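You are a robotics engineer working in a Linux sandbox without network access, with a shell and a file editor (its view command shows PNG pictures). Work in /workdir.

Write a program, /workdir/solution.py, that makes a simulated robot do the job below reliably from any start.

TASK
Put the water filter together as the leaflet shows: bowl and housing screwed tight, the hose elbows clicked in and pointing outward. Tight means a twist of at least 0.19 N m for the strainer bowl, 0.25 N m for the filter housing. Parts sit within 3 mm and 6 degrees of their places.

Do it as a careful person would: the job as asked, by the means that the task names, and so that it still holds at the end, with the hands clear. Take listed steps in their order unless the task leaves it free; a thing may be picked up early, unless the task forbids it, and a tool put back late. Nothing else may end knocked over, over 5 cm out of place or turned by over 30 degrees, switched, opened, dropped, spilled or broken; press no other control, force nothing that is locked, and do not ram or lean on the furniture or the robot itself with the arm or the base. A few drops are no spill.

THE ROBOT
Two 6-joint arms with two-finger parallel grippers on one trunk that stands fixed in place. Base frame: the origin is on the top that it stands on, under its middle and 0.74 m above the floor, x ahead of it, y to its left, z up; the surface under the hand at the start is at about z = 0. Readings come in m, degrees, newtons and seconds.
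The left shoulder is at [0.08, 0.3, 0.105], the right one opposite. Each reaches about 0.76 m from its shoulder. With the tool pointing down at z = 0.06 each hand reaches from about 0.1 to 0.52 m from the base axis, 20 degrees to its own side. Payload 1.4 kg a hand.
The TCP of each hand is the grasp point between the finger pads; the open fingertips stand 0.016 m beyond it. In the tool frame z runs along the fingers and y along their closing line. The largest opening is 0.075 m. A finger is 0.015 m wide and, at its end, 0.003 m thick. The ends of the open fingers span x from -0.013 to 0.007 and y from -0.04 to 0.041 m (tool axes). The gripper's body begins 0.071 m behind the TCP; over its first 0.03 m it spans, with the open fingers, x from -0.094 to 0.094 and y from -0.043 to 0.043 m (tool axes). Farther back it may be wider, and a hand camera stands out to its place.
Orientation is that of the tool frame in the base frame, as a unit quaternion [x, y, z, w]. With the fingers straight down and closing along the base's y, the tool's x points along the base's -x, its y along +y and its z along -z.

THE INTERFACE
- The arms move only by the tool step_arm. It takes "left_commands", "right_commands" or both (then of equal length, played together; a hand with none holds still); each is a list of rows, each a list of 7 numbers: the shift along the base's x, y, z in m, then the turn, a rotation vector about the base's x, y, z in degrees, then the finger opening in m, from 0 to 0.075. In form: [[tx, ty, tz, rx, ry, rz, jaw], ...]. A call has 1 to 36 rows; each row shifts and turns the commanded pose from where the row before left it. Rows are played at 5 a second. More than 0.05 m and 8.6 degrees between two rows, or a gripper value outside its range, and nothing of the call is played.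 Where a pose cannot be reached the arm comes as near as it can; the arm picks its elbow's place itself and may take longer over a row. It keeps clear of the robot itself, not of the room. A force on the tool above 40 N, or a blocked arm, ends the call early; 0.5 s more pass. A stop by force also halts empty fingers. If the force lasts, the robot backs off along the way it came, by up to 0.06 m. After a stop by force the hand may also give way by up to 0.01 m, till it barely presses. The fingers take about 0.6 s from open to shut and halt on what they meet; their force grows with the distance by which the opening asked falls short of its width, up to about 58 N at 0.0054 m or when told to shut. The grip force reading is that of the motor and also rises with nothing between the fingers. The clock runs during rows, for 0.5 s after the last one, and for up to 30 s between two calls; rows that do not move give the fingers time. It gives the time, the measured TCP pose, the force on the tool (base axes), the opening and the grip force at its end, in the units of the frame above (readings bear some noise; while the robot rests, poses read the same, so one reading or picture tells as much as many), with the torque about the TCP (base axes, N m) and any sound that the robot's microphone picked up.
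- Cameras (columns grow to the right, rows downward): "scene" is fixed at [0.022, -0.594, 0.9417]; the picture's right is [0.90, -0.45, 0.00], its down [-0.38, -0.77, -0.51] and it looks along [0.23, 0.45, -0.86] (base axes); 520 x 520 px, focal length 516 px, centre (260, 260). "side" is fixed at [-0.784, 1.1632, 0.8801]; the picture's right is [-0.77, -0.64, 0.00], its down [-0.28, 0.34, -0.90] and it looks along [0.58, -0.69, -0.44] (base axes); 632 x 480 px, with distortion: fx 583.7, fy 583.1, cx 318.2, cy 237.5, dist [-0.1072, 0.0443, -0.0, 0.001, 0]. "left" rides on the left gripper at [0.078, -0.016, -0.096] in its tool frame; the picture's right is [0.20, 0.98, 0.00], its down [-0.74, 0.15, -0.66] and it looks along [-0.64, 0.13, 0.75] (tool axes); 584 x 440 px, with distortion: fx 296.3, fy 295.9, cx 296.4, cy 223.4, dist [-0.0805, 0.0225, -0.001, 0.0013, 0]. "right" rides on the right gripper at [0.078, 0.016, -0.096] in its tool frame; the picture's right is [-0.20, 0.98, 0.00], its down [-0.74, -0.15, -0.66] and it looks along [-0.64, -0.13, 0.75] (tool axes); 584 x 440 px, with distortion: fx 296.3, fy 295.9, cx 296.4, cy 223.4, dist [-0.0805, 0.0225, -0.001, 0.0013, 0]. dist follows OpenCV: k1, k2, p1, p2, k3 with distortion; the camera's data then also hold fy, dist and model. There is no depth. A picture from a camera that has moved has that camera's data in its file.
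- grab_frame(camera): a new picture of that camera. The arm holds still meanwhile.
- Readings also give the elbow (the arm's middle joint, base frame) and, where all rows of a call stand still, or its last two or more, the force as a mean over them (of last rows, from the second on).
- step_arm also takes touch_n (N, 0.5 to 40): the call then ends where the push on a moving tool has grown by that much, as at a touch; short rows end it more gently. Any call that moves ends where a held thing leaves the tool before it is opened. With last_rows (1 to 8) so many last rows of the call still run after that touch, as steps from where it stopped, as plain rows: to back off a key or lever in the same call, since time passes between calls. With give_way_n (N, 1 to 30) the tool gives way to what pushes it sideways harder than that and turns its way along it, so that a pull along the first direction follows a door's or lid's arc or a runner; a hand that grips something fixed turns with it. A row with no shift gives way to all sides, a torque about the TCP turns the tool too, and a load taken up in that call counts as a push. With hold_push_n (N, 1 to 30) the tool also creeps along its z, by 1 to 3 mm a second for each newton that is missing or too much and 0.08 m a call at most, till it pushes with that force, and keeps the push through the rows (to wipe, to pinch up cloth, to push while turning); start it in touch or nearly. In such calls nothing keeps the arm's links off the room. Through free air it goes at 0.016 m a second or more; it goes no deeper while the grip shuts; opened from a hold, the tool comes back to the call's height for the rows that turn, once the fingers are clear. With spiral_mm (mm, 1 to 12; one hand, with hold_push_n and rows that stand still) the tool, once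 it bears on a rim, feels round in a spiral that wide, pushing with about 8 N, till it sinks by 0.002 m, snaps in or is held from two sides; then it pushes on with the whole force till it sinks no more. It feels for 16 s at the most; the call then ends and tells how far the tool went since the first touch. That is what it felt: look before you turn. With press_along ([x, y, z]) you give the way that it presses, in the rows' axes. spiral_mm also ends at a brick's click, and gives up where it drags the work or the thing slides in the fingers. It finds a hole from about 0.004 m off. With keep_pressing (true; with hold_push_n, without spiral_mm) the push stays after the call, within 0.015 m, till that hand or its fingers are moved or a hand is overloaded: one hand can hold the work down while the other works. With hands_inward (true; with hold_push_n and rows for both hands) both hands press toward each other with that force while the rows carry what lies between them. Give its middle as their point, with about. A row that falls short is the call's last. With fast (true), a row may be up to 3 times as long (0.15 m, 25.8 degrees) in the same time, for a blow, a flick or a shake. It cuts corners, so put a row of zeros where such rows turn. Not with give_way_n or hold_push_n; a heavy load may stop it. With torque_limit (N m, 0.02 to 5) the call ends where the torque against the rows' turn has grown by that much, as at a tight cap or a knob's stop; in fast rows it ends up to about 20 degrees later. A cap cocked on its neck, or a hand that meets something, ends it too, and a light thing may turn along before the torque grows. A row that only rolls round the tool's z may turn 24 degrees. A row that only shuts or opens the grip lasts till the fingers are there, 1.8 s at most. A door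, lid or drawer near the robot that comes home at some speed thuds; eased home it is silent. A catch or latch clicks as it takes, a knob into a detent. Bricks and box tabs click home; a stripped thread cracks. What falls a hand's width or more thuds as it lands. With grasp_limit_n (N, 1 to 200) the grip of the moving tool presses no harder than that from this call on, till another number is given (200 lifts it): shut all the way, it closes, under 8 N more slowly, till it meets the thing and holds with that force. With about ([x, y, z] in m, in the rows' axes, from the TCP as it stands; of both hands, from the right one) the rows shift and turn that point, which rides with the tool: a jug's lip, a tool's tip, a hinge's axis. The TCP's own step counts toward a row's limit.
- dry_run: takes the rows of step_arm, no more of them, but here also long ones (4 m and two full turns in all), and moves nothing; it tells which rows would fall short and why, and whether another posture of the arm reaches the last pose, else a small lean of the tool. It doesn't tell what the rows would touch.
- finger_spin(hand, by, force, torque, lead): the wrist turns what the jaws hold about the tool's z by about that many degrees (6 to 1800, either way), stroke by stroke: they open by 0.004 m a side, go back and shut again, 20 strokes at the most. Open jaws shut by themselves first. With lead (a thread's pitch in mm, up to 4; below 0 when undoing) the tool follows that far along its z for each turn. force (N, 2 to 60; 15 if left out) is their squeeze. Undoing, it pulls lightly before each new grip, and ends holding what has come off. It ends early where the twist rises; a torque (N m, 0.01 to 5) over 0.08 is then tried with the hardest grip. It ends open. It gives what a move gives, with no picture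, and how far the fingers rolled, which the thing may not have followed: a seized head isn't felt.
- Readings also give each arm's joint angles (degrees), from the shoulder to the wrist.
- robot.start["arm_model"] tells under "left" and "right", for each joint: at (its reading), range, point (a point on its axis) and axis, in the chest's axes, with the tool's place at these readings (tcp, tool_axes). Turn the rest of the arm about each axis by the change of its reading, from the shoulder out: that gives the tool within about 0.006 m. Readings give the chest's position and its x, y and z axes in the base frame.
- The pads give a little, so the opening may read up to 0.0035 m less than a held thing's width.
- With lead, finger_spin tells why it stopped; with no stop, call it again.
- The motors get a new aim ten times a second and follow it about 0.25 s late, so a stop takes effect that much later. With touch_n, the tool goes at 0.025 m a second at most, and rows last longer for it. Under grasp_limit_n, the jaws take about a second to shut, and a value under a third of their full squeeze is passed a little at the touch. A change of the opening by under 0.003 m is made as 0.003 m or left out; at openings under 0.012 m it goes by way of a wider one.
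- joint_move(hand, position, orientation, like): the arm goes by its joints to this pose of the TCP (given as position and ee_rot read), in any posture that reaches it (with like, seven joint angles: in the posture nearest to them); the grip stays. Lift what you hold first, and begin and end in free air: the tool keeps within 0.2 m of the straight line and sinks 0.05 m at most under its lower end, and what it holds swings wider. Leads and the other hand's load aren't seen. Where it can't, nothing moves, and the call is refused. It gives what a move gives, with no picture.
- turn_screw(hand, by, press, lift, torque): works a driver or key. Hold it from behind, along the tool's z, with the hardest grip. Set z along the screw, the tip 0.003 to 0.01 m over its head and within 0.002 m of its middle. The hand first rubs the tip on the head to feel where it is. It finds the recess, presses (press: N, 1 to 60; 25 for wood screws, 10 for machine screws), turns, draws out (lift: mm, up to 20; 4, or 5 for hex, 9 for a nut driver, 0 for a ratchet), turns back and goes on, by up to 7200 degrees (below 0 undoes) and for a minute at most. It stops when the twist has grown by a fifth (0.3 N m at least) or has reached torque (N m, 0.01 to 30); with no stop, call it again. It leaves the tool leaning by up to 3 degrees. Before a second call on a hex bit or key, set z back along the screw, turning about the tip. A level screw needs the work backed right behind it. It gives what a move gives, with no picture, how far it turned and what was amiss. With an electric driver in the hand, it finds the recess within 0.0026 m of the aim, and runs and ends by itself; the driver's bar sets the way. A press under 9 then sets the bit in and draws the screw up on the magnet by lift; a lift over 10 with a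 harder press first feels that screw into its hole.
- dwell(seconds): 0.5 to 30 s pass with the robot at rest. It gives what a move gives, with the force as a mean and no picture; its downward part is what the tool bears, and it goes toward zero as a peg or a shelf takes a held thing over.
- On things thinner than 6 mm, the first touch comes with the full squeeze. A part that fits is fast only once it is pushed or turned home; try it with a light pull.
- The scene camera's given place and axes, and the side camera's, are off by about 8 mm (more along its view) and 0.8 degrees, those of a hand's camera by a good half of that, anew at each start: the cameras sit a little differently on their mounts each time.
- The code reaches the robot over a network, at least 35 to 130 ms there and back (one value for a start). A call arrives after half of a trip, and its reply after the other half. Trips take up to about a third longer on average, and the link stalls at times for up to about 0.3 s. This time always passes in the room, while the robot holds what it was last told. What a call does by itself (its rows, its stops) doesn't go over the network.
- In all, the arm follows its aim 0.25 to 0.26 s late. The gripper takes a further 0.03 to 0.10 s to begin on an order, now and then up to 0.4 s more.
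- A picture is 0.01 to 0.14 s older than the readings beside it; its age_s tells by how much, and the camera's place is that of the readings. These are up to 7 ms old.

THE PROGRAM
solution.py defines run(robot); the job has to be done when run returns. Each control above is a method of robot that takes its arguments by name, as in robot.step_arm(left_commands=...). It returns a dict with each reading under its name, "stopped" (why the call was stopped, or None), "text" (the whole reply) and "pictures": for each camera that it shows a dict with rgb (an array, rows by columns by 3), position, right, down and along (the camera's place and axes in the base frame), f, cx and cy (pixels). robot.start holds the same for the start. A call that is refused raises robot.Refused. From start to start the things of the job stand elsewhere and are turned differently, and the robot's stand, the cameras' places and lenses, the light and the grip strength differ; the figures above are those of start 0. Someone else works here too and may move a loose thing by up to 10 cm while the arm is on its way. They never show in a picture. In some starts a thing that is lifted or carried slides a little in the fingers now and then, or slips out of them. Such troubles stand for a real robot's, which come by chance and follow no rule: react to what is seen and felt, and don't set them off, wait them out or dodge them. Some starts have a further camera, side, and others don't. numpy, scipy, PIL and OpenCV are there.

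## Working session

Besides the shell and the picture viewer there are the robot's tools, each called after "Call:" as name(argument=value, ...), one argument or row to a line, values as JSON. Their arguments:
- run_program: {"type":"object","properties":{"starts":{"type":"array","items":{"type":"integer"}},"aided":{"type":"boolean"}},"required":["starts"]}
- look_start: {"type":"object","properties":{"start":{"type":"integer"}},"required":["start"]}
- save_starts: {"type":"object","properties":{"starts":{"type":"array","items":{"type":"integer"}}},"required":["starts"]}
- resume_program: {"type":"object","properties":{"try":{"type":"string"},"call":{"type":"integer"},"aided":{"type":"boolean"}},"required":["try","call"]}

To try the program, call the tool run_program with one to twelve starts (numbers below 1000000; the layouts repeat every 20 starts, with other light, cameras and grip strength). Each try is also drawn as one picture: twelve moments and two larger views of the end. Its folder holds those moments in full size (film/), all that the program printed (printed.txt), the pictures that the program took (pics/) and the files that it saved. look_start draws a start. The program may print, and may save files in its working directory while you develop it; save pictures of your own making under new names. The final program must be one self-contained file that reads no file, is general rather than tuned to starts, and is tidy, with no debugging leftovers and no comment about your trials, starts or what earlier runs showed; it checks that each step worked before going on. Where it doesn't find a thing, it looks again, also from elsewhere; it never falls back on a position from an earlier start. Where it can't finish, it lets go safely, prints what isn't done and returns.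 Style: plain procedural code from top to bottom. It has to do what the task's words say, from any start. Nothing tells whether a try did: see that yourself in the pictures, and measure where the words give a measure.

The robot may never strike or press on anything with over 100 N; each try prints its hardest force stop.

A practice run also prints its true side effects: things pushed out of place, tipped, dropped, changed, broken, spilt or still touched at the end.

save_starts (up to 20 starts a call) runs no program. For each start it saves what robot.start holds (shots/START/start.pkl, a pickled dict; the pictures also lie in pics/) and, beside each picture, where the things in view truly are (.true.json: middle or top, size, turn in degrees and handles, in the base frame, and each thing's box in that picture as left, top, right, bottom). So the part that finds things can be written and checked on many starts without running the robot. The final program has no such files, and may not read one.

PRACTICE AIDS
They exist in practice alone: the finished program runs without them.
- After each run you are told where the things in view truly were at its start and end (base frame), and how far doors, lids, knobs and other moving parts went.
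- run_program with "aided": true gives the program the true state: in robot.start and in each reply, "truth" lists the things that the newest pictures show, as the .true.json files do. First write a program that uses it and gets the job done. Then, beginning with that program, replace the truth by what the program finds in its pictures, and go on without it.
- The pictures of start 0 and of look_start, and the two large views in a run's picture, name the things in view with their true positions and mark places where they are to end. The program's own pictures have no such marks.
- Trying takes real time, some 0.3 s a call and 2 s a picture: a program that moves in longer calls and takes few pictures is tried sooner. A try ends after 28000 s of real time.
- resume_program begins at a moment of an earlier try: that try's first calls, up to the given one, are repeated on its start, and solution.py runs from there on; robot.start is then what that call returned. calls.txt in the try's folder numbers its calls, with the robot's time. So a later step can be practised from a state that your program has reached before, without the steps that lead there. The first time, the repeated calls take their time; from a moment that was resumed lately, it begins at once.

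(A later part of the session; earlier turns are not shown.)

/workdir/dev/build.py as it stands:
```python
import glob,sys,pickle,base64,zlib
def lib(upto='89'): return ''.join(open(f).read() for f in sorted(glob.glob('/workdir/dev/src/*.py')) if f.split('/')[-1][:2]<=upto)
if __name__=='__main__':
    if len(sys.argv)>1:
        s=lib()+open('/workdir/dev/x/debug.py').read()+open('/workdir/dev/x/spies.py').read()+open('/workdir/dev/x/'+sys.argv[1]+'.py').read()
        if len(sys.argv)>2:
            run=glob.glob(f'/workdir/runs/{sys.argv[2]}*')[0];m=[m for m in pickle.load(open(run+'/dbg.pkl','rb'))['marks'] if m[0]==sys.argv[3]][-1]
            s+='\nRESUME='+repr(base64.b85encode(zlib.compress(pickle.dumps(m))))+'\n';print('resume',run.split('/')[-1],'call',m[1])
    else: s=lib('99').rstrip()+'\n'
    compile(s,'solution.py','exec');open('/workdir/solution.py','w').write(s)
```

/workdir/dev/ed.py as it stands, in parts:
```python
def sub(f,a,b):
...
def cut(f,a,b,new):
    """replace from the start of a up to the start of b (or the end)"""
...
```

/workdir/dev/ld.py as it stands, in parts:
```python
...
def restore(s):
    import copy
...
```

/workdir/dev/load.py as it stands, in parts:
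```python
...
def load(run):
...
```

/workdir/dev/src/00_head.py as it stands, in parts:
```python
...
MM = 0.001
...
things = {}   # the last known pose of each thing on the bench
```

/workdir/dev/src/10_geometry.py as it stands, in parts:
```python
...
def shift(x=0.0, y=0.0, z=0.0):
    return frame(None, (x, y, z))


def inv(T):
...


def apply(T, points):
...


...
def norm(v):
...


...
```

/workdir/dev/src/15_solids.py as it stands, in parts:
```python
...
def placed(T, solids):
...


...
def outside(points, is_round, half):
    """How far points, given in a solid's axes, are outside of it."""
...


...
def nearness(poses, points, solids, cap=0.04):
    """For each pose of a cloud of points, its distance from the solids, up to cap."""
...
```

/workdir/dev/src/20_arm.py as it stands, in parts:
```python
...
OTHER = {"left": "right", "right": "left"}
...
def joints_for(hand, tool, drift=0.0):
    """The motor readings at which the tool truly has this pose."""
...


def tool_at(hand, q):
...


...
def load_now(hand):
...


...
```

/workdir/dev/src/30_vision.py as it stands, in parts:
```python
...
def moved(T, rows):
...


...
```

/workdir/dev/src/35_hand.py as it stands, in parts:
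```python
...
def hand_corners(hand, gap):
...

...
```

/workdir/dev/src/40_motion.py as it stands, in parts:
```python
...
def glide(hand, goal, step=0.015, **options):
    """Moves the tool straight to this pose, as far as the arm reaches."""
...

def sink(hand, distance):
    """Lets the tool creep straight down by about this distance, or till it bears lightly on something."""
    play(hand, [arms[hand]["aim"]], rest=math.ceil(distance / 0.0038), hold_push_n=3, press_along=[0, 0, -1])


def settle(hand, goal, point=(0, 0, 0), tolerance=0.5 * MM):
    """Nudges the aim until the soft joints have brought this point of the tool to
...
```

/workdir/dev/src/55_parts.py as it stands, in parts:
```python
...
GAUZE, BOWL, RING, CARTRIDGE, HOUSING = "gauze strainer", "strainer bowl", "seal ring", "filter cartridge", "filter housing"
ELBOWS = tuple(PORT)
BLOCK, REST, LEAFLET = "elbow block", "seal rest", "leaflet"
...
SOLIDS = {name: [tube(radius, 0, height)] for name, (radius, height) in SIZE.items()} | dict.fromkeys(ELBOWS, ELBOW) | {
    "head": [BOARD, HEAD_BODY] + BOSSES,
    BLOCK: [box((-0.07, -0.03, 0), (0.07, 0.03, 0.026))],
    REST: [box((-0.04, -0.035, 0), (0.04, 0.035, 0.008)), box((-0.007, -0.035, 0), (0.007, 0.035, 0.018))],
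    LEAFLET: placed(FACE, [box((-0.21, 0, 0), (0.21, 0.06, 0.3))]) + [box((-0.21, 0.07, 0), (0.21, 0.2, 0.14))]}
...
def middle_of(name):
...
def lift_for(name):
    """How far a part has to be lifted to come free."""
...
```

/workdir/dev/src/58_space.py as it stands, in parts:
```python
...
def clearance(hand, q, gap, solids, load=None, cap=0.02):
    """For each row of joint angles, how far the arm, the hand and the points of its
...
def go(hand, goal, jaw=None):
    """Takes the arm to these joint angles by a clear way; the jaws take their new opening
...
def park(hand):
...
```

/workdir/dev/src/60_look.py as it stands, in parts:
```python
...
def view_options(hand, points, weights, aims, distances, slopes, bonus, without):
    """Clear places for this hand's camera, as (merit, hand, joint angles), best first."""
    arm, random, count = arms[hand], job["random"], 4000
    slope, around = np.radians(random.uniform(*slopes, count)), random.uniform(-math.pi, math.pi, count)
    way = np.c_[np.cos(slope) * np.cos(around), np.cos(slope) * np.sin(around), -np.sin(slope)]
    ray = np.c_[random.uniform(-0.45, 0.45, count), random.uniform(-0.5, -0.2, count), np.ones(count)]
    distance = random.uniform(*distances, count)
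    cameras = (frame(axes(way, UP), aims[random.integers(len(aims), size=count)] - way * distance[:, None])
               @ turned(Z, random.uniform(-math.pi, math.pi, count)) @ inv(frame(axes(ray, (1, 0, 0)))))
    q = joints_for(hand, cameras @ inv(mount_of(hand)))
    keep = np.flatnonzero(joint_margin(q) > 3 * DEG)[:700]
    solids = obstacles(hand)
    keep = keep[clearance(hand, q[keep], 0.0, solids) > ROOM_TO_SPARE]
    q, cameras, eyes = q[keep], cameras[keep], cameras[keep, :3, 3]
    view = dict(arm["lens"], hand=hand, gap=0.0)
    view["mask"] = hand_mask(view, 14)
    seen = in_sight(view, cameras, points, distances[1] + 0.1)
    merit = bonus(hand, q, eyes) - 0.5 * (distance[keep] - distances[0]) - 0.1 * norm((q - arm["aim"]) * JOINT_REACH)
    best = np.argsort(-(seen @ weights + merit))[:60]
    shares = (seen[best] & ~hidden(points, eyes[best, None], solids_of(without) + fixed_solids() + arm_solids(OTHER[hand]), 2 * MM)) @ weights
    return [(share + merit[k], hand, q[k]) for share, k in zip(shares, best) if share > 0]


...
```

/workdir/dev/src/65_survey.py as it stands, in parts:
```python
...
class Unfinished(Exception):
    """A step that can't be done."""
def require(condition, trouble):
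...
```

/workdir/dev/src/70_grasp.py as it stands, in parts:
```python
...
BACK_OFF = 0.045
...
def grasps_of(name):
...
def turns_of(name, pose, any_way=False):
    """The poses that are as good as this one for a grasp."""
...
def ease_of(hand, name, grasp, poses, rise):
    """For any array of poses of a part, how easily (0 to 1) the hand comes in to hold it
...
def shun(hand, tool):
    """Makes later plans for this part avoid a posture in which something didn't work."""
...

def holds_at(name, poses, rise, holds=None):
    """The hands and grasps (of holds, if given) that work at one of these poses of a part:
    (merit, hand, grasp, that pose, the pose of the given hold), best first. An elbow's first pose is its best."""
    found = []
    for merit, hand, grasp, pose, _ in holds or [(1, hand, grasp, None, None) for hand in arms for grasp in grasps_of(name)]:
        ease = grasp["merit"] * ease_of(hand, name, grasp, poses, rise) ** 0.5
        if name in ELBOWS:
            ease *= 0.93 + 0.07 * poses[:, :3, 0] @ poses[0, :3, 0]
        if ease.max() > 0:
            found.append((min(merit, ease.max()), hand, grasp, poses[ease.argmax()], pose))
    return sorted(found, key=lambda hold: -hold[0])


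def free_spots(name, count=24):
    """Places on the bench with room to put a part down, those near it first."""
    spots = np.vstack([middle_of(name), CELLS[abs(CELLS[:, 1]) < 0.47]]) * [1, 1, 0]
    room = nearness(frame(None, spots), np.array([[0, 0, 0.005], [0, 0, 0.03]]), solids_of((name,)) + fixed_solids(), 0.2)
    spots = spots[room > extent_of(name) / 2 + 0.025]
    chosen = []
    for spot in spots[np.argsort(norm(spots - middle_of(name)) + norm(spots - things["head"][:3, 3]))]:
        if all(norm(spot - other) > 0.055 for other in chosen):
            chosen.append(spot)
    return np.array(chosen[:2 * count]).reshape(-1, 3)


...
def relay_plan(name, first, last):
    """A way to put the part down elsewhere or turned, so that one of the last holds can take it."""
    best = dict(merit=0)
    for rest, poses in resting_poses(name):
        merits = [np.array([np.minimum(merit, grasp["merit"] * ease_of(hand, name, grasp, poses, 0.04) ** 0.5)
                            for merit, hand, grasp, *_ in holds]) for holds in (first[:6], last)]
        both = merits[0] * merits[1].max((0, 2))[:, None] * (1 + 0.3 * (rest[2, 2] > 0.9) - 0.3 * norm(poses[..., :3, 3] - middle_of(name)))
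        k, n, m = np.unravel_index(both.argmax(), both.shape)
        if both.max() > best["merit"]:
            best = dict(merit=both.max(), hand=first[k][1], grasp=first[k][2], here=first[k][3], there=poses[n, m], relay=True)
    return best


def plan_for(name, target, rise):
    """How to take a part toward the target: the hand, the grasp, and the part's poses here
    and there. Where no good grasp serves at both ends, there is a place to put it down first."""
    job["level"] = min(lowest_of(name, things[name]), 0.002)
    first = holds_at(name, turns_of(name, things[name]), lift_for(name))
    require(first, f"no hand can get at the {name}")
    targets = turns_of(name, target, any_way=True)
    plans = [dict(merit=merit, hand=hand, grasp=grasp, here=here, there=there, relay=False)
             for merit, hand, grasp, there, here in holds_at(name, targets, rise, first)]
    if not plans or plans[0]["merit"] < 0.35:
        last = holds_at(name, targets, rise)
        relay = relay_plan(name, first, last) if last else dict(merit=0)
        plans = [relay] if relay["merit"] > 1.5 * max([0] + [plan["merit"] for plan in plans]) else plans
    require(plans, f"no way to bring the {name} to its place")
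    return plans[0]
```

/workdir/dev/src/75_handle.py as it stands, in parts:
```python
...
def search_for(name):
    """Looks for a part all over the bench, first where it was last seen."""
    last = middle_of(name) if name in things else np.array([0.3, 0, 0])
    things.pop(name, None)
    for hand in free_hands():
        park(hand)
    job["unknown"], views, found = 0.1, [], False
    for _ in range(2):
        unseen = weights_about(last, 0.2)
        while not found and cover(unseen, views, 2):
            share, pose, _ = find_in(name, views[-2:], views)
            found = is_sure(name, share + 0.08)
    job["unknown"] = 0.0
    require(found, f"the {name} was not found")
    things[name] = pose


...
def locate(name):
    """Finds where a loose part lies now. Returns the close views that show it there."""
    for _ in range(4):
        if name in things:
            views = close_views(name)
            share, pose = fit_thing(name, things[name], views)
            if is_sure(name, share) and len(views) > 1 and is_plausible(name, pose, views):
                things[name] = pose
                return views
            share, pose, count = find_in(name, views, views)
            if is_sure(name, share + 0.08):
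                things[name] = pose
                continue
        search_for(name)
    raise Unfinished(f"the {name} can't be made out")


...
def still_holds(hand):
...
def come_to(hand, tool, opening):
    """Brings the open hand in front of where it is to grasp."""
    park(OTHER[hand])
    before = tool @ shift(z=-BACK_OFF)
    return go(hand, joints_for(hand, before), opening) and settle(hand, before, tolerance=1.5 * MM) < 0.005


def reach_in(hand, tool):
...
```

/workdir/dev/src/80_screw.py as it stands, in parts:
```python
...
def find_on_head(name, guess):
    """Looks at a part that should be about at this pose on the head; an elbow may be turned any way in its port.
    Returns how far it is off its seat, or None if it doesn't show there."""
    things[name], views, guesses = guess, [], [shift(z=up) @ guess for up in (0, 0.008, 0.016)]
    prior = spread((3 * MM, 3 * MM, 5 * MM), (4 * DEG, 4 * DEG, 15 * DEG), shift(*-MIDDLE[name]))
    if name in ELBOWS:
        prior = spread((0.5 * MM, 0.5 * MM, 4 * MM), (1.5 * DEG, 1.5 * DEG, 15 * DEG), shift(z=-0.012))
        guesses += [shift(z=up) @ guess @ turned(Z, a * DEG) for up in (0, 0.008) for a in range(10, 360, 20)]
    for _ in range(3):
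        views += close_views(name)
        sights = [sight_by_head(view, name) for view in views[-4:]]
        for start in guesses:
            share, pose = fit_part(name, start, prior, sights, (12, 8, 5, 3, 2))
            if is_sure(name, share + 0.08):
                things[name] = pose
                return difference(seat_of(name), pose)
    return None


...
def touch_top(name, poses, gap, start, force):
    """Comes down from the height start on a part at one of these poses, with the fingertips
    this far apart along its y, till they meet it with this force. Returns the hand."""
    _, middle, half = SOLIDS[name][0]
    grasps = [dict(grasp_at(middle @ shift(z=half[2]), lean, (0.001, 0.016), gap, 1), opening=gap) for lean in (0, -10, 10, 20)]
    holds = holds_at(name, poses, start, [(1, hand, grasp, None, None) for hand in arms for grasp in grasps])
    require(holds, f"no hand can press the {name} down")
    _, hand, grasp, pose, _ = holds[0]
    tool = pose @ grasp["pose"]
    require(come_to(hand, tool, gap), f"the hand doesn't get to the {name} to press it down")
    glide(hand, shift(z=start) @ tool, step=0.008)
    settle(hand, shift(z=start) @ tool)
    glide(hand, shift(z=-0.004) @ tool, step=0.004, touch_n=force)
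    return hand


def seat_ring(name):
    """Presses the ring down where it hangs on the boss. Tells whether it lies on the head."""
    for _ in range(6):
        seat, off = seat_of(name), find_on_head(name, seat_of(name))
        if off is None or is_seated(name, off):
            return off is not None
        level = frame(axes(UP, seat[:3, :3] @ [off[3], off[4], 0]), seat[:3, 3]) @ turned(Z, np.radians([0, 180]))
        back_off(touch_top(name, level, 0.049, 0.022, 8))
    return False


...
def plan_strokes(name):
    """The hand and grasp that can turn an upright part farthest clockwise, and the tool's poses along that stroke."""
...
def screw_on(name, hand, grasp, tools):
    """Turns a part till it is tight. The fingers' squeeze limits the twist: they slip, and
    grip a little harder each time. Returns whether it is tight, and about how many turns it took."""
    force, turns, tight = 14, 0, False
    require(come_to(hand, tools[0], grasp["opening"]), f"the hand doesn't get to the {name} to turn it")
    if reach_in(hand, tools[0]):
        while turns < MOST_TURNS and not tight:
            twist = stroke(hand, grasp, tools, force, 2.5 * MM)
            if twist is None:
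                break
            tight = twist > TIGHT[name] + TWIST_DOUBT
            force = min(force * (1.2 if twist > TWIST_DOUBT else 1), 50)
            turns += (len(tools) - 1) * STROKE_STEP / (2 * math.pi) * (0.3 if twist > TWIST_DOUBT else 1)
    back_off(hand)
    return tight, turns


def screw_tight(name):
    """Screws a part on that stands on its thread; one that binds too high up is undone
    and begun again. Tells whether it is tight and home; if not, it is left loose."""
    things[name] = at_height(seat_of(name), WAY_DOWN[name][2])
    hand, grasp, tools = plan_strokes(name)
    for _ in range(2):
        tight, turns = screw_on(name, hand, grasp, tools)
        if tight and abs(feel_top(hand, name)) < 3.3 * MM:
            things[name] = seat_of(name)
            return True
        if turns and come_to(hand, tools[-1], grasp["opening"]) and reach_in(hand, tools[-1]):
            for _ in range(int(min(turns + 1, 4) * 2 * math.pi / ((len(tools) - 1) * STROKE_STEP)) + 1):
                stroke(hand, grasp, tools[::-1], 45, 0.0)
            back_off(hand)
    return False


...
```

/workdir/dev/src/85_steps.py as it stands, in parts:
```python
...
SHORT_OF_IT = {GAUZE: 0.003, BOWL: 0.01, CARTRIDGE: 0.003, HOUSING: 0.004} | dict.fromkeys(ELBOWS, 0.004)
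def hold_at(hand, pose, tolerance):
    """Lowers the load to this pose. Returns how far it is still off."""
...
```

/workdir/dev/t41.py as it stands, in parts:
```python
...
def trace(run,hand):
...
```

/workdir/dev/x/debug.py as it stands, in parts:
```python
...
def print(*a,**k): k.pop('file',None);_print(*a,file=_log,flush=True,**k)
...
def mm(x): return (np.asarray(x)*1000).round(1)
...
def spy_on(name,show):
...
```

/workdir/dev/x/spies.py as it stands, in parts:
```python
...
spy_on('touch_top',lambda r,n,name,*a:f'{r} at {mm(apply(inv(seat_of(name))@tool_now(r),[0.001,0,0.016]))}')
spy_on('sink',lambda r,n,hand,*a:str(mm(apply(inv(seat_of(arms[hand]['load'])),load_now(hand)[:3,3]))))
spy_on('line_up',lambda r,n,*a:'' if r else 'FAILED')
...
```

View /workdir/runs/028_start9/film.png

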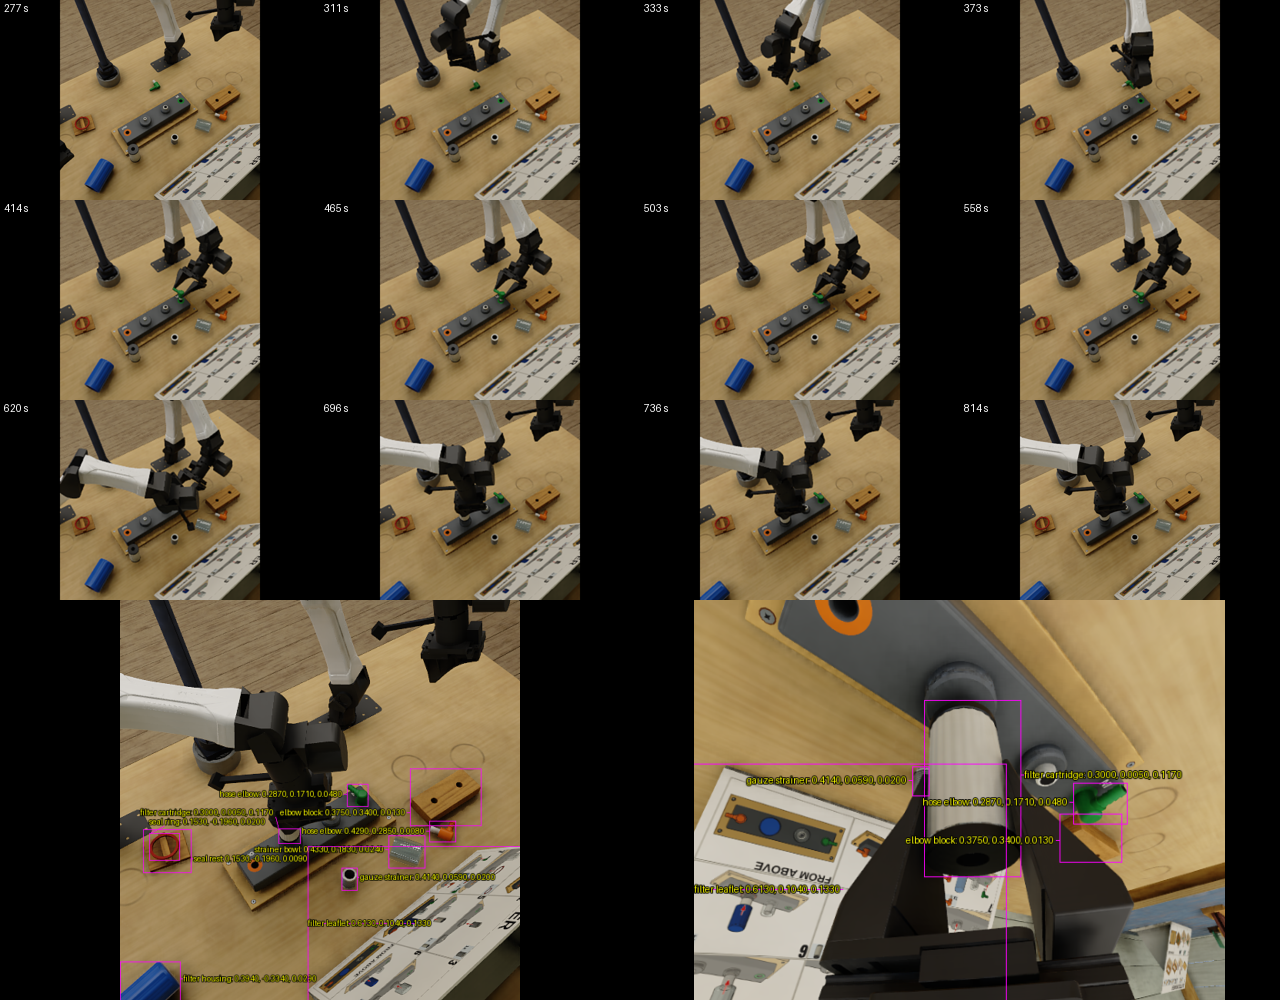

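```bash
cd /workdir/dev && cat t41.py; python3 - <<'EOF'
import pickle
D=pickle.load(open('/workdir/runs/028_start9/dbg.pkl','rb'))
for k,v in enumerate(D['views']):
    print(k,v['call'],v['hand'],D['calls'][v['call']-1][2].get('time'),[(x['centre'],x['yaw']) for x in v['truth'] if 'housing' in x['name']])
EOF
```

```text
from ld import *
def readq(hand,r):
    s,j=SIDE[hand],r[hand+'_joint angles']
    q=np.radians([-s*j[0],j[1],j[3]-90,j[4]-90,s*(j[5]-90),s*j[6]])
    read=frame(links(base_of(hand),q)[-1][:3,:3],r[hand+'_position'])
    ref=solve_joints(base_of(hand),read)
    return ref if np.all(abs(ref-q)<DEG) else q
def trace(run,hand):
    run=glob.glob(f'/workdir/runs/{run}*')[0]
    D=pickle.load(open(run+'/dbg.pkl','rb'));out=[];T=None;qp=None
    for k,(name,kw,r) in enumerate(D['calls']):
        if name!='step_arm': continue
        q=readq(hand,r);rows=kw.get(hand+'_commands')
        if T is None or r['stopped'] and rows is not None:
            T=links(base_of(hand),q)[-1];aim=q;out.append(dict(k=k+1+D['base'],reset=True,q=q,aim=q,r=r,kw=kw,path=None));continue
        if rows is None: continue
        path=[aim]
        for row in rows:
            T=frame(rotm(np.radians(row[3:6]))@T[:3,:3],T[:3,3]+row[:3]);path.append(solve_joints(base_of(hand),T))
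        aim=path[-1]
        out.append(dict(k=k+1+D['base'],reset=False,q=q,aim=aim,r=r,kw=kw,path=np.array(path)))
    return out
if __name__=='__main__':
    tr=trace(sys.argv[1],sys.argv[4]);a,b=int(sys.argv[2]),int(sys.argv[3]);p=None
    f=lambda v:' '.join(f'{x:6.2f}' for x in np.degrees(v))
    for t in tr:
        if a<=t['k']<b and p: print(t['k'],'R' if t['reset'] else ' ',f"{len(t['path'])-1 if t['path'] is not None else 0:2d}",'daim',f(t['aim']-p['aim']),'| dq',f(t['q']-p['q']),'| e',f(t['aim']-t['q']))
        p=t
0 53 right None [([0.378, -0.229, 0.029], 121.0)]
1 54 left None [([0.378, -0.229, 0.029], 121.0)]
2 60 right None [([0.378, -0.229, 0.029], 121.0)]
3 61 left None [([0.378, -0.229, 0.029], 121.0)]
4 71 right None [([0.378, -0.229, 0.029], 121.0)]
5 72 left None [([0.378, -0.229, 0.029], 121.0)]
6 82 right None [([0.378, -0.229, 0.029], 121.0)]
7 83 left None [([0.378, -0.229, 0.029], 121.0)]
8 99 right None [([0.394, -0.334, 0.029], 11.0)]
9 101 right None [([0.394, -0.334, 0.029], 11.0)]
10 108 right None [([0.394, -0.334, 0.029], 11.0)]
11 128 left None [([0.394, -0.334, 0.029], 11.0)]
12 129 right None [([0.394, -0.334, 0.029], 11.0)]
13 139 left None [([0.394, -0.334, 0.029], 11.0)]
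14 140 right None [([0.394, -0.334, 0.029], 11.0)]
15 170 left None [([0.394, -0.334, 0.029], 11.0)]
16 171 right None [([0.394, -0.334, 0.029], 11.0)]
17 177 left None [([0.394, -0.334, 0.029], 11.0)]
18 178 right None [([0.394, -0.334, 0.029], 11.0)]
```

```bash
cd /workdir/dev && cat > t42.py <<'EOF'
from t41 import *
run,a,b,hand,name=sys.argv[1],int(sys.argv[2]),int(sys.argv[3]),sys.argv[4],sys.argv[5]
D=pickle.load(open(glob.glob(f'/workdir/runs/{run}*')[0]+'/dbg.pkl','rb'))
v=[v for v in D['views'] if v['call']+D['base']<=a][-1];restore(v['state'])
for t in trace(run,hand):
    if a<=t['k']<=b and t['path'] is not None:
        c=clearance(hand,t['path'],t['r'][hand+'_finger_gap'],placed(things[name],SOLIDS[name]),cap=0.2)
        T=tool_at(hand,t['path']);low=apply(T,hand_corners(hand,0.0))[...,2].min()
        d=nearness(T,hand_corners(hand,0.0),placed(things[name],SOLIDS[name]),0.3).min()
        print(t['k'],t['r']['time'],len(t['path']),'clear',mm(c.min()),'hand to thing',mm(d),'lowest',mm(low))
EOF
python3 t42.py 028_start9 231 250 right 'filter housing'
```

```text
232 628.2 37 clear 61.6 hand to thing 114.9 lowest 100.1
233 629.8 6 clear 58.9 hand to thing 228.3 lowest 182.8
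246 648.1 20 clear 14.3 hand to thing 14.3 lowest 44.6
248 651.7 14 clear 14.3 hand to thing 14.3 lowest 36.0
```

```bash
cd /workdir/dev && cat > t43.py <<'EOF'
from t41 import *
D=pickle.load(open('/workdir/runs/028_start9/dbg.pkl','rb'))
v=D['views'][7];restore(v['state'])
for x in v['truth']:
    n={'hose elbow':None,'filter leaflet':LEAFLET}.get(x['name'],x['name'])
    if n: print(n,x['centre'],x['yaw'],mm(middle_of(n)-x['centre']),things[n][:3,2].round(2))
for t in trace('028_start9','right'):
    if t['k'] in(246,248):
        T=tool_at('right',t['path']);P=hand_corners('right',0.0)
        for Ti in T:
            L=apply(inv(things[HOUSING]@SOLIDS[HOUSING][0][1])@Ti,P);d=outside(L.copy(),np.array(True),SOLIDS[HOUSING][0][2]);k=d.argmin()
            print(t['k'],mm(Ti[:3,3]),mm(d[k]),k,mm(apply(Ti,P[k])))
        print(t['r']['right_force'],t['r'].get('heard'))
D2=pickle.load(open('/workdir/runs/025_start9/dbg.pkl','rb'))
last=None
for k,v in enumerate(D2['views']):
    cur={(x['name'],i):x['centre'] for i,x in enumerate(v['truth'])}
    if last: 
        ch=[(n,last[n],c) for n,c in cur.items() if n in last and norm(np.array(c)-last[n])>0.01]
        if ch: print(k,v['call'],ch)
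    last=cur
EOF
python3 t43.py
```

```text
gauze strainer [0.414, 0.059, 0.02] -94.0 [-3.1 -2.4 -2.3] [-0.01 -0.01  1.  ]
seal ring [0.153, -0.196, 0.02] 79.0 [-7.2 -3.  -1.8] [-0.   -0.01  1.  ]
filter cartridge [0.383, -0.095, 0.04] 33.0 [-5.  -3.7 -2. ] [ 0.01 -0.    1.  ]
strainer bowl [0.433, 0.183, 0.024] 41.0 [-3.1 -6.5  0. ] [ 0.83  0.55 -0.  ]
filter housing [0.378, -0.229, 0.029] 121.0 [-6.1 -4.6 -1.9] [-0.51  0.86 -0.  ]
elbow block [0.375, 0.34, 0.013] -90.0 [-4.6 -3.6 -0.2] [-0. -0.  1.]
leaflet [0.613, 0.104, 0.133] -86.0 [ -98.5  -10.3 -132.3] [0.02 0.   1.  ]
seal rest [0.153, -0.196, 0.009] -101.0 [-6.5 -1.6 -5. ] [-0.  0.  1.]
246 [ 211.7 -398.3  199.7] 239.8 25 [ 219.5 -400.7  185.2]
246 [ 211.7 -398.3  199.7] 239.8 25 [ 219.5 -400.7  185.2]
246 [ 221.8 -391.7  195. ] 227.1 25 [ 229.6 -393.9  180.5]
246 [ 234.5 -382.6  189. ] 211.0 25 [ 242.3 -384.7  174.5]
246 [ 249.3 -370.7  181.8] 191.6 25 [ 257.1 -372.7  167.2]
246 [ 265.6 -356.1  173.4] 169.6 25 [ 273.3 -357.8  158.8]
246 [ 282.7 -338.6  164.1] 145.8 25 [ 290.2 -340.2  149.4]
246 [ 299.6 -318.7  154. ] 121.4 25 [ 306.8 -320.   139.1]
246 [ 315.6 -296.8  143.2] 97.3 25 [ 322.3 -297.9  128.1]
246 [ 330.  -273.8  131.9] 74.7 25 [ 336.1 -274.7  116.5]
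246 [ 342.1 -250.4  120.3] 54.5 25 [ 347.6 -251.1  104.7]
246 [ 351.8 -227.7  108.7] 38.0 25 [ 356.6 -228.2   92.8]
246 [ 359.  -206.5   97.2] 25.1 1 [ 359.1 -207.5   80.6]
246 [ 363.9 -187.4   86.4] 17.1 1 [ 363.3 -187.9   69.8]
246 [ 367.  -171.    76.5] 15.9 1 [ 365.5 -171.    60. ]
246 [ 368.5 -157.5   68. ] 17.1 5 [ 364.9 -168.4   58.9]
246 [ 369.2 -147.    61.1] 14.3 9 [ 360.9 -178.6   65.1]
246 [ 369.2 -147.    61.1] 14.3 9 [ 360.9 -178.6   65.1]
246 [ 369.2 -147.    61.1] 14.3 9 [ 360.9 -178.6   65.1]
246 [ 369.2 -147.    61.1] 14.3 9 [ 360.9 -178.6   65.1]
[-0.4, -0.5, -0.4] None
248 [ 369.2 -147.    61.1] 14.3 9 [ 360.9 -178.6   65.1]
248 [ 369.2 -147.    61.1] 14.3 9 [ 360.9 -178.6   65.1]
248 [ 371.5 -148.7   67.6] 20.6 9 [ 364.3 -180.5   71.7]
248 [ 374.8 -151.5   77.5] 29.1 5 [ 372.4 -162.9   68.5]
248 [ 377.8 -154.7   87.7] 36.5 5 [ 376.7 -166.4   78.9]
248 [ 379.6 -156.9   94.5] 41.6 1 [ 380.5 -158.    77.9]
248 [ 372.5 -152.5   86.6] 35.6 5 [ 372.5 -164.9   78.8]
248 [ 361.8 -147.    75.8] 29.7 5 [ 362.5 -160.1   69.1]
248 [ 350.2 -142.3   65.2] 28.7 9 [ 351.4 -172.2   78.7]
248 [ 340.5 -139.1   57.3] 29.2 9 [ 343.  -167.7   73.4]
248 [ 334.5 -137.5   53. ] 31.5 9 [ 337.7 -165.    70.7]
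248 [ 334.5 -137.5   53. ] 31.5 9 [ 337.7 -165.    70.7]
248 [ 334.5 -137.5   53. ] 31.5 9 [ 337.7 -165.    70.7]
248 [ 334.5 -137.5   53. ] 31.5 9 [ 337.7 -165.    70.7]
[-0.1, -0.1, 0.2] None
31 83 [(('strainer bowl', 3), [0.433, 0.183, 0.024], [0.398, 0.098, 0.024])]
32 86 [(('strainer bowl', 3), [0.398, 0.098, 0.024], [0.399, 0.087, 0.024])]
33 90 [(('strainer bowl', 3), [0.399, 0.087, 0.024], [0.409, 0.103, 0.024])]
38 119 [(('gauze strainer', 0), [0.425, 0.05, 0.02], [0.3, 0.099, 0.094])]
42 140 [(('gauze strainer', 0), [0.3, 0.098, 0.093], [0.3, 0.098, 0.074])]
55 190 [(('strainer bowl', 3), [0.409, 0.103, 0.024], [0.426, 0.196, 0.024])]
58 283 [(('strainer bowl', 3), [0.426, 0.196, 0.024], [0.3, 0.098, 0.071])]
61 311 [(('seal ring', 1), [0.153, -0.196, 0.02], [0.299, 0.005, 0.074])]
65 353 [(('seal ring', 1), [0.299, 0.005, 0.072], [0.3, 0.005, 0.044])]
70 379 [(('filter cartridge', 2), [0.383, -0.095, 0.04], [0.3, 0.005, 0.118])]
72 394 [(('filter cartridge', 2), [0.3, 0.005, 0.118], [0.3, 0.005, 0.098])]
79 425 [(('filter housing', 4), [0.378, -0.229, 0.029], [0.299, 0.005, 0.197])]
81 435 [(('filter housing', 4), [0.299, 0.005, 0.197], [0.3, 0.005, 0.116])]
83 562 [(('filter housing', 4), [0.3, 0.005, 0.116], [0.3, 0.005, 0.095])]
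86 588 [(('hose elbow', 5), [0.151, 0.139, 0.008], [0.193, 0.192, 0.008])]
89 614 [(('hose elbow', 5), [0.193, 0.192, 0.008], [0.287, 0.17, 0.076])]
91 634 [(('hose elbow', 5), [0.287, 0.17, 0.076], [0.287, 0.17, 0.048])]
93 658 [(('hose elbow', 5), [0.287, 0.17, 0.048], [0.3, 0.188, 0.047])]
98 684 [(('hose elbow', 6), [0.429, 0.285, 0.008], [0.431, 0.143, 0.008])]
101 714 [(('hose elbow', 6), [0.431, 0.143, 0.008], [0.286, -0.079, 0.074])]
107 755 [(('hose elbow', 6), [0.287, -0.079, 0.075], [0.287, -0.078, 0.048])]
109 778 [(('hose elbow', 6), [0.287, -0.078, 0.048], [0.3, -0.088, 0.047])]
```

```bash
cd /workdir/dev && cat > /tmp/e3.py <<'EOF'
import sys; sys.path.insert(0,'/workdir/dev')
from ed import *
sub('src/40_motion.py','''def sink(hand, distance):''','''def sink(hand, distance, **options):''')
sub('src/40_motion.py','''press_along=[0, 0, -1])''','''press_along=[0, 0, -1], **options)''')
sub('src/85_steps.py','''    for _ in range(4):
        hold_at(hand, close, 0.5 * MM)
        sink(hand, close[2, 3] - free)
        if not still_holds(hand) or load_now(hand)[2, 3] < free + SHORT_OF_IT[name]:
            return still_holds(hand)
''','''    for _ in range(2):
        hold_at(hand, close, 0.5 * MM)
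        for feeling in ({}, dict(spiral_mm=3)):
            sink(hand, load_now(hand)[2, 3] - free + MM, **feeling)
            if not still_holds(hand) or load_now(hand)[2, 3] < free + SHORT_OF_IT[name]:
                return still_holds(hand)
''')
sub('src/60_look.py','''    best = np.argsort(-(seen @ weights + merit))[:60]
''','''    merit += 3 * np.minimum(apply(tool_at(hand, q), hand_corners(hand, 0.0))[..., 2].min(1), 0.07)
    best = np.argsort(-(seen @ weights + merit))[:60]
''')
sub('src/60_look.py','''    """Clear places for this hand's camera, as (merit, hand, joint angles), best first."""''','''    """Clear places for this hand's camera, as (merit, hand, joint angles). It is better to keep the
    fingers above the loose parts, which may have been moved."""''')
sub('src/75_handle.py','''    """Brings the open hand in front of where it is to grasp."""
    park(OTHER[hand])
    before = tool @ shift(z=-BACK_OFF)
    return go(hand, joints_for(hand, before), opening) and settle(hand, before, tolerance=1.5 * MM) < 0.005
''','''    """Brings the open hand in front of where it is to grasp. Tells whether it got there."""
    park(OTHER[hand])
    before = tool @ shift(z=-BACK_OFF)
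    if go(hand, joints_for(hand, before), opening) and settle(hand, before, tolerance=1.5 * MM) < 0.005:
        return True
    shun(hand, tool)
    return False
''')
cut('src/80_screw.py','''    holds = holds_at(name, poses, start,''','def seat_ring','''    for _ in range(4):
        for _, hand, grasp, pose, _ in holds_at(name, poses, start, product(arms, grasps))[:1]:
            tool = pose @ grasp["pose"]
            if come_to(hand, tool, gap):
                glide(hand, shift(z=start) @ tool, step=0.008)
                settle(hand, shift(z=start) @ tool)
                glide(hand, shift(z=-0.004) @ tool, step=0.004, touch_n=force)
                return hand
    raise Unfinished(f"no hand can press the {name} down")


''')
cut('src/70_grasp.py','def holds_at','def free_spots','''def holds_at(name, poses, rise, choices):
    """Those of the choices (hand, grasp) that work at one of these poses of a part:
    (merit, hand, grasp, that pose), best first. An elbow's first pose is its best."""
    found = []
    for hand, grasp in choices:
        ease = grasp["merit"] * ease_of(hand, name, grasp, poses, rise) ** 0.5
        if name in ELBOWS:
            ease *= 0.93 + 0.07 * poses[:, :3, 0] @ poses[0, :3, 0]
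        if ease.max() > 0:
            found.append((ease.max(), hand, grasp, poses[ease.argmax()]))
    return sorted(found, key=lambda hold: -hold[0])


''')
sub('src/80_screw.py','for _, hand, grasp, pose, _ in holds_at','for _, hand, grasp, pose in holds_at')
sub('src/70_grasp.py','for merit, hand, grasp, *_ in holds])','for merit, hand, grasp, _ in holds])')
cut('src/70_grasp.py','''    first = holds_at(name, turns_of(name, things[name]), lift_for(name))''',None,'''    choices, targets = list(product(arms, grasps_of(name))), turns_of(name, target, any_way=True)
    first = holds_at(name, turns_of(name, things[name]), lift_for(name), choices)
    require(first, f"no hand can get at the {name}")
    plan = max([dict(merit=min(merit, later), hand=hand, grasp=grasp, here=here, there=there, relay=False)
                for merit, hand, grasp, here in first for later, _, _, there in holds_at(name, targets, rise, [(hand, grasp)])],
               key=lambda plan: plan["merit"], default=dict(merit=0))
    if plan["merit"] < 0.35:
        last = holds_at(name, targets, rise, choices)
        relay = relay_plan(name, first, last) if last else plan
        plan = relay if relay["merit"] > 1.5 * plan["merit"] else plan
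    require(plan["merit"], f"no way to bring the {name} to its place")
    return plan


''')
sub('src/80_screw.py','''    require(come_to(hand, tools[0], grasp["opening"]), f"the hand doesn't get to the {name} to turn it")
    if reach_in(hand, tools[0]):
        while''','''    if reach_in(hand, tools[0]):
        while''')
cut('src/80_screw.py','''    hand, grasp, tools = plan_strokes(name)
    for _ in range(2):''','''        if tight and''','''    for _ in range(3):
        hand, grasp, tools = plan_strokes(name)
        if not come_to(hand, tools[0], grasp["opening"]):
            continue
        tight, turns = screw_on(name, hand, grasp, tools)
''')
sub('src/80_screw.py','''    require(come_to(hand, tools[0], grasp["opening"]), f"the hand doesn't get to the {name} to turn it")
    if reach_in(hand, tools[0]) and close_on''','''    if not come_to(hand, tools[0], grasp["opening"]):
        return
    if reach_in(hand, tools[0]) and close_on''')
sub('x/spies.py',"spy_on('sink',lambda r,n,hand,*a:str(","spy_on('sink',lambda r,n,hand,*a,**k:str(list(k))+str(")
EOF
python3 /tmp/e3.py && python3 build.py full && sed -n 20,40p src/80_screw.py
```

```text
def is_seated(name, off):
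    return off is not None and norm(off[:3]) < 2.2 * MM and norm(off[3:6 if name in ELBOWS else 5]) < 3.5 * DEG


def is_home(name):
    return is_seated(name, find_on_head(name, seat_of(name)))


def touch_top(name, poses, gap, start, force):
    """Comes down from the height start on a part at one of these poses, with the fingertips
    this far apart along its y, till they meet it with this force. Returns the hand."""
    _, middle, half = SOLIDS[name][0]
    grasps = [dict(grasp_at(middle @ shift(z=half[2]), lean, (0.001, 0.016), gap, 1), opening=gap) for lean in (0, -10, 10, 20)]
    for _ in range(4):
        for _, hand, grasp, pose in holds_at(name, poses, start, product(arms, grasps))[:1]:
            tool = pose @ grasp["pose"]
            if come_to(hand, tool, gap):
                glide(hand, shift(z=start) @ tool, step=0.008)
                settle(hand, shift(z=start) @ tool)
```

Call:
run_program(
  starts=[11,12,13,14],
  aided=true,
)

```text
start 11: the program ran to its end; ended at 1520 s after 602 calls; force stops 0; side effects: none; picture: runs/029_start11/film.png
truly, at the start (base frame, m): gauze strainer middle [0.443, -0.128, 0.02], turned -165.0 degrees; seal ring middle [0.318, -0.346, 0.02], turned 109.0 degrees; filter cartridge middle [0.453, -0.53, 0.04], turned 110.0 degrees; strainer bowl middle [0.143, -0.073, 0.024], turned 121.0 degrees; filter housing middle [0.427, -0.319, 0.029], turned -115.0 degrees; hose elbow middle [0.164, 0.122, 0.008], turned -97.0 degrees; hose elbow middle [0.449, 0.027, 0.008], turned -105.0 degrees; elbow block middle [0.375, 0.19, 0.013], turned -90.0 degrees; seal rest middle [0.318, -0.346, 0.009], turned -71.0 degrees; filter leaflet middle [0.618, -0.201, 0.133], turned -89.0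 degrees
truly, at the end (base frame, m): gauze strainer middle [0.301, -0.052, 0.074], turned 152.0 degrees; seal ring middle [0.3, -0.145, 0.044], turned 122.0 degrees; filter cartridge middle [0.3, -0.145, 0.098], turned 176.0 degrees; strainer bowl middle [0.3, -0.052, 0.071], turned -165.0 degrees; filter housing middle [0.3, -0.145, 0.095], turned -140.0 degrees; hose elbow middle [0.3, 0.038, 0.047], turned -88.0 degrees; hose elbow middle [0.3, -0.238, 0.047], turned -89.0 degrees; seal rest middle [0.319, -0.346, 0.009], turned -71.0 degrees; elbow block middle [0.375, 0.19, 0.013], turned -90.0 degrees; filter leaflet middle [0.618, -0.201, 0.133], turned -89.0 degrees

start 12: the program ran to its end; ended at 1911 s after 833 calls; force stops 0; side effects: none; picture: runs/029_start12/film.png
truly, at the start (base frame, m): gauze strainer middle [0.447, 0.013, 0.02], turned 1.0 degrees; seal ring middle [0.378, -0.269, 0.02], turned 108.0 degrees; filter cartridge middle [0.254, -0.158, 0.04], turned 178.0 degrees; strainer bowl middle [0.309, 0.415, 0.024], turned 168.0 degrees; filter housing middle [0.538, -0.359, 0.029], turned -60.0 degrees; hose elbow middle [0.185, 0.187, 0.008], turned 148.0 degrees; hose elbow middle [0.525, 0.391, 0.008], turned -107.0 degrees; seal rest middle [0.378, -0.269, 0.009], turned -72.0 degrees; elbow block middle [0.425, 0.29, 0.013], turned -90.0 degrees; filter leaflet middle [0.648, -0.035, 0.133], turned -84.0 degrees
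truly, at the end (base frame, m): gauze strainer middle [0.349, 0.048, 0.074], turned 1.0 degrees; seal ring middle [0.35, -0.045, 0.044], turned 139.0 degrees; filter cartridge middle [0.35, -0.045, 0.098], turned -162.0 degrees; strainer bowl middle [0.35, 0.048, 0.071], turned 65.0 degrees; filter housing middle [0.35, -0.045, 0.095], turned -128.0 degrees; hose elbow middle [0.35, 0.138, 0.047], turned -90.0 degrees; hose elbow middle [0.35, -0.138, 0.047], turned -89.0 degrees; seal rest middle [0.378, -0.269, 0.009], turned -72.0 degrees; elbow block middle [0.425, 0.29, 0.013], turned -90.0 degrees

start 13: the program ran to its end; ended at 2021 s after 873 calls; force stops 0; side effects: none; picture: runs/029_start13/film.png
truly, at the start (base frame, m): gauze strainer middle [0.519, 0.177, 0.02], turned -148.0 degrees; seal ring middle [0.322, -0.281, 0.02], turned 56.0 degrees; filter cartridge middle [0.207, -0.348, 0.04], turned -95.0 degrees; strainer bowl middle [0.216, 0.264, 0.024], turned 161.0 degrees; filter housing middle [0.533, -0.074, 0.029], turned -173.0 degrees; hose elbow middle [0.586, 0.229, 0.008], turned 38.0 degrees; hose elbow middle [0.391, 0.427, 0.008], turned -161.0 degrees; elbow block middle [0.425, 0.29, 0.013], turned -90.0 degrees; seal rest middle [0.322, -0.281, 0.009], turned -124.0 degrees; filter leaflet middle [0.661, -0.046, 0.133], turned -87.0 degrees
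truly, at the end (base frame, m): gauze strainer middle [0.35, 0.048, 0.074], turned -177.0 degrees; seal ring middle [0.35, -0.046, 0.044], turned 138.0 degrees; filter cartridge middle [0.35, -0.044, 0.098], turned -3.0 degrees; strainer bowl middle [0.35, 0.048, 0.071], turned 162.0 degrees; filter housing middle [0.35, -0.045, 0.095], turned 18.0 degrees; hose elbow middle [0.35, 0.138, 0.047], turned -90.0 degrees; hose elbow middle [0.35, -0.138, 0.047], turned -89.0 degrees; seal rest middle [0.322, -0.281, 0.009], turned -124.0 degrees; elbow block middle [0.425, 0.29, 0.013], turned -90.0 degrees

start 14: the program ran to its end; ended at 1416 s after 573 calls; force stops 0; side effects: none; picture: runs/029_start14/film.png
truly, at the start (base frame, m): gauze strainer middle [0.43, 0.101, 0.02], turned -92.0 degrees; seal ring middle [0.31, -0.186, 0.02], turned 83.0 degrees; filter cartridge middle [0.396, -0.368, 0.04], turned 84.0 degrees; strainer bowl middle [0.204, 0.102, 0.024], turned -64.0 degrees; filter housing middle [0.479, -0.071, 0.029], turned -110.0 degrees; hose elbow middle [0.511, 0.216, 0.008], turned -74.0 degrees; hose elbow middle [0.415, 0.271, 0.014], turned -131.0 degrees; elbow block middle [0.425, 0.39, 0.013], turned -90.0 degrees; seal rest middle [0.31, -0.186, 0.009], turned -97.0 degrees; filter leaflet middle [0.679, 0.12, 0.133], turned -91.0 degrees
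truly, at the end (base frame, m): gauze strainer middle [0.35, 0.148, 0.074], turned -95.0 degrees; seal ring middle [0.35, 0.055, 0.044], turned 131.0 degrees; filter cartridge middle [0.349, 0.055, 0.098], turned 151.0 degrees; strainer bowl middle [0.35, 0.148, 0.071], turned 172.0 degrees; filter housing middle [0.35, 0.055, 0.095], turned -66.0 degrees; hose elbow middle [0.35, 0.238, 0.047], turned -89.0 degrees; hose elbow middle [0.415, 0.271, 0.014], turned -131.0 degrees; elbow block middle [0.425, 0.39, 0.013], turned -90.0 degrees; seal rest middle [0.31, -0.186, 0.009], turned -97.0 degrees; filter leaflet middle [0.679, 0.12, 0.133], turned -91.0 degrees
EXC Unfinished('no hand can get at the orange elbow') ['green elbow done']
```

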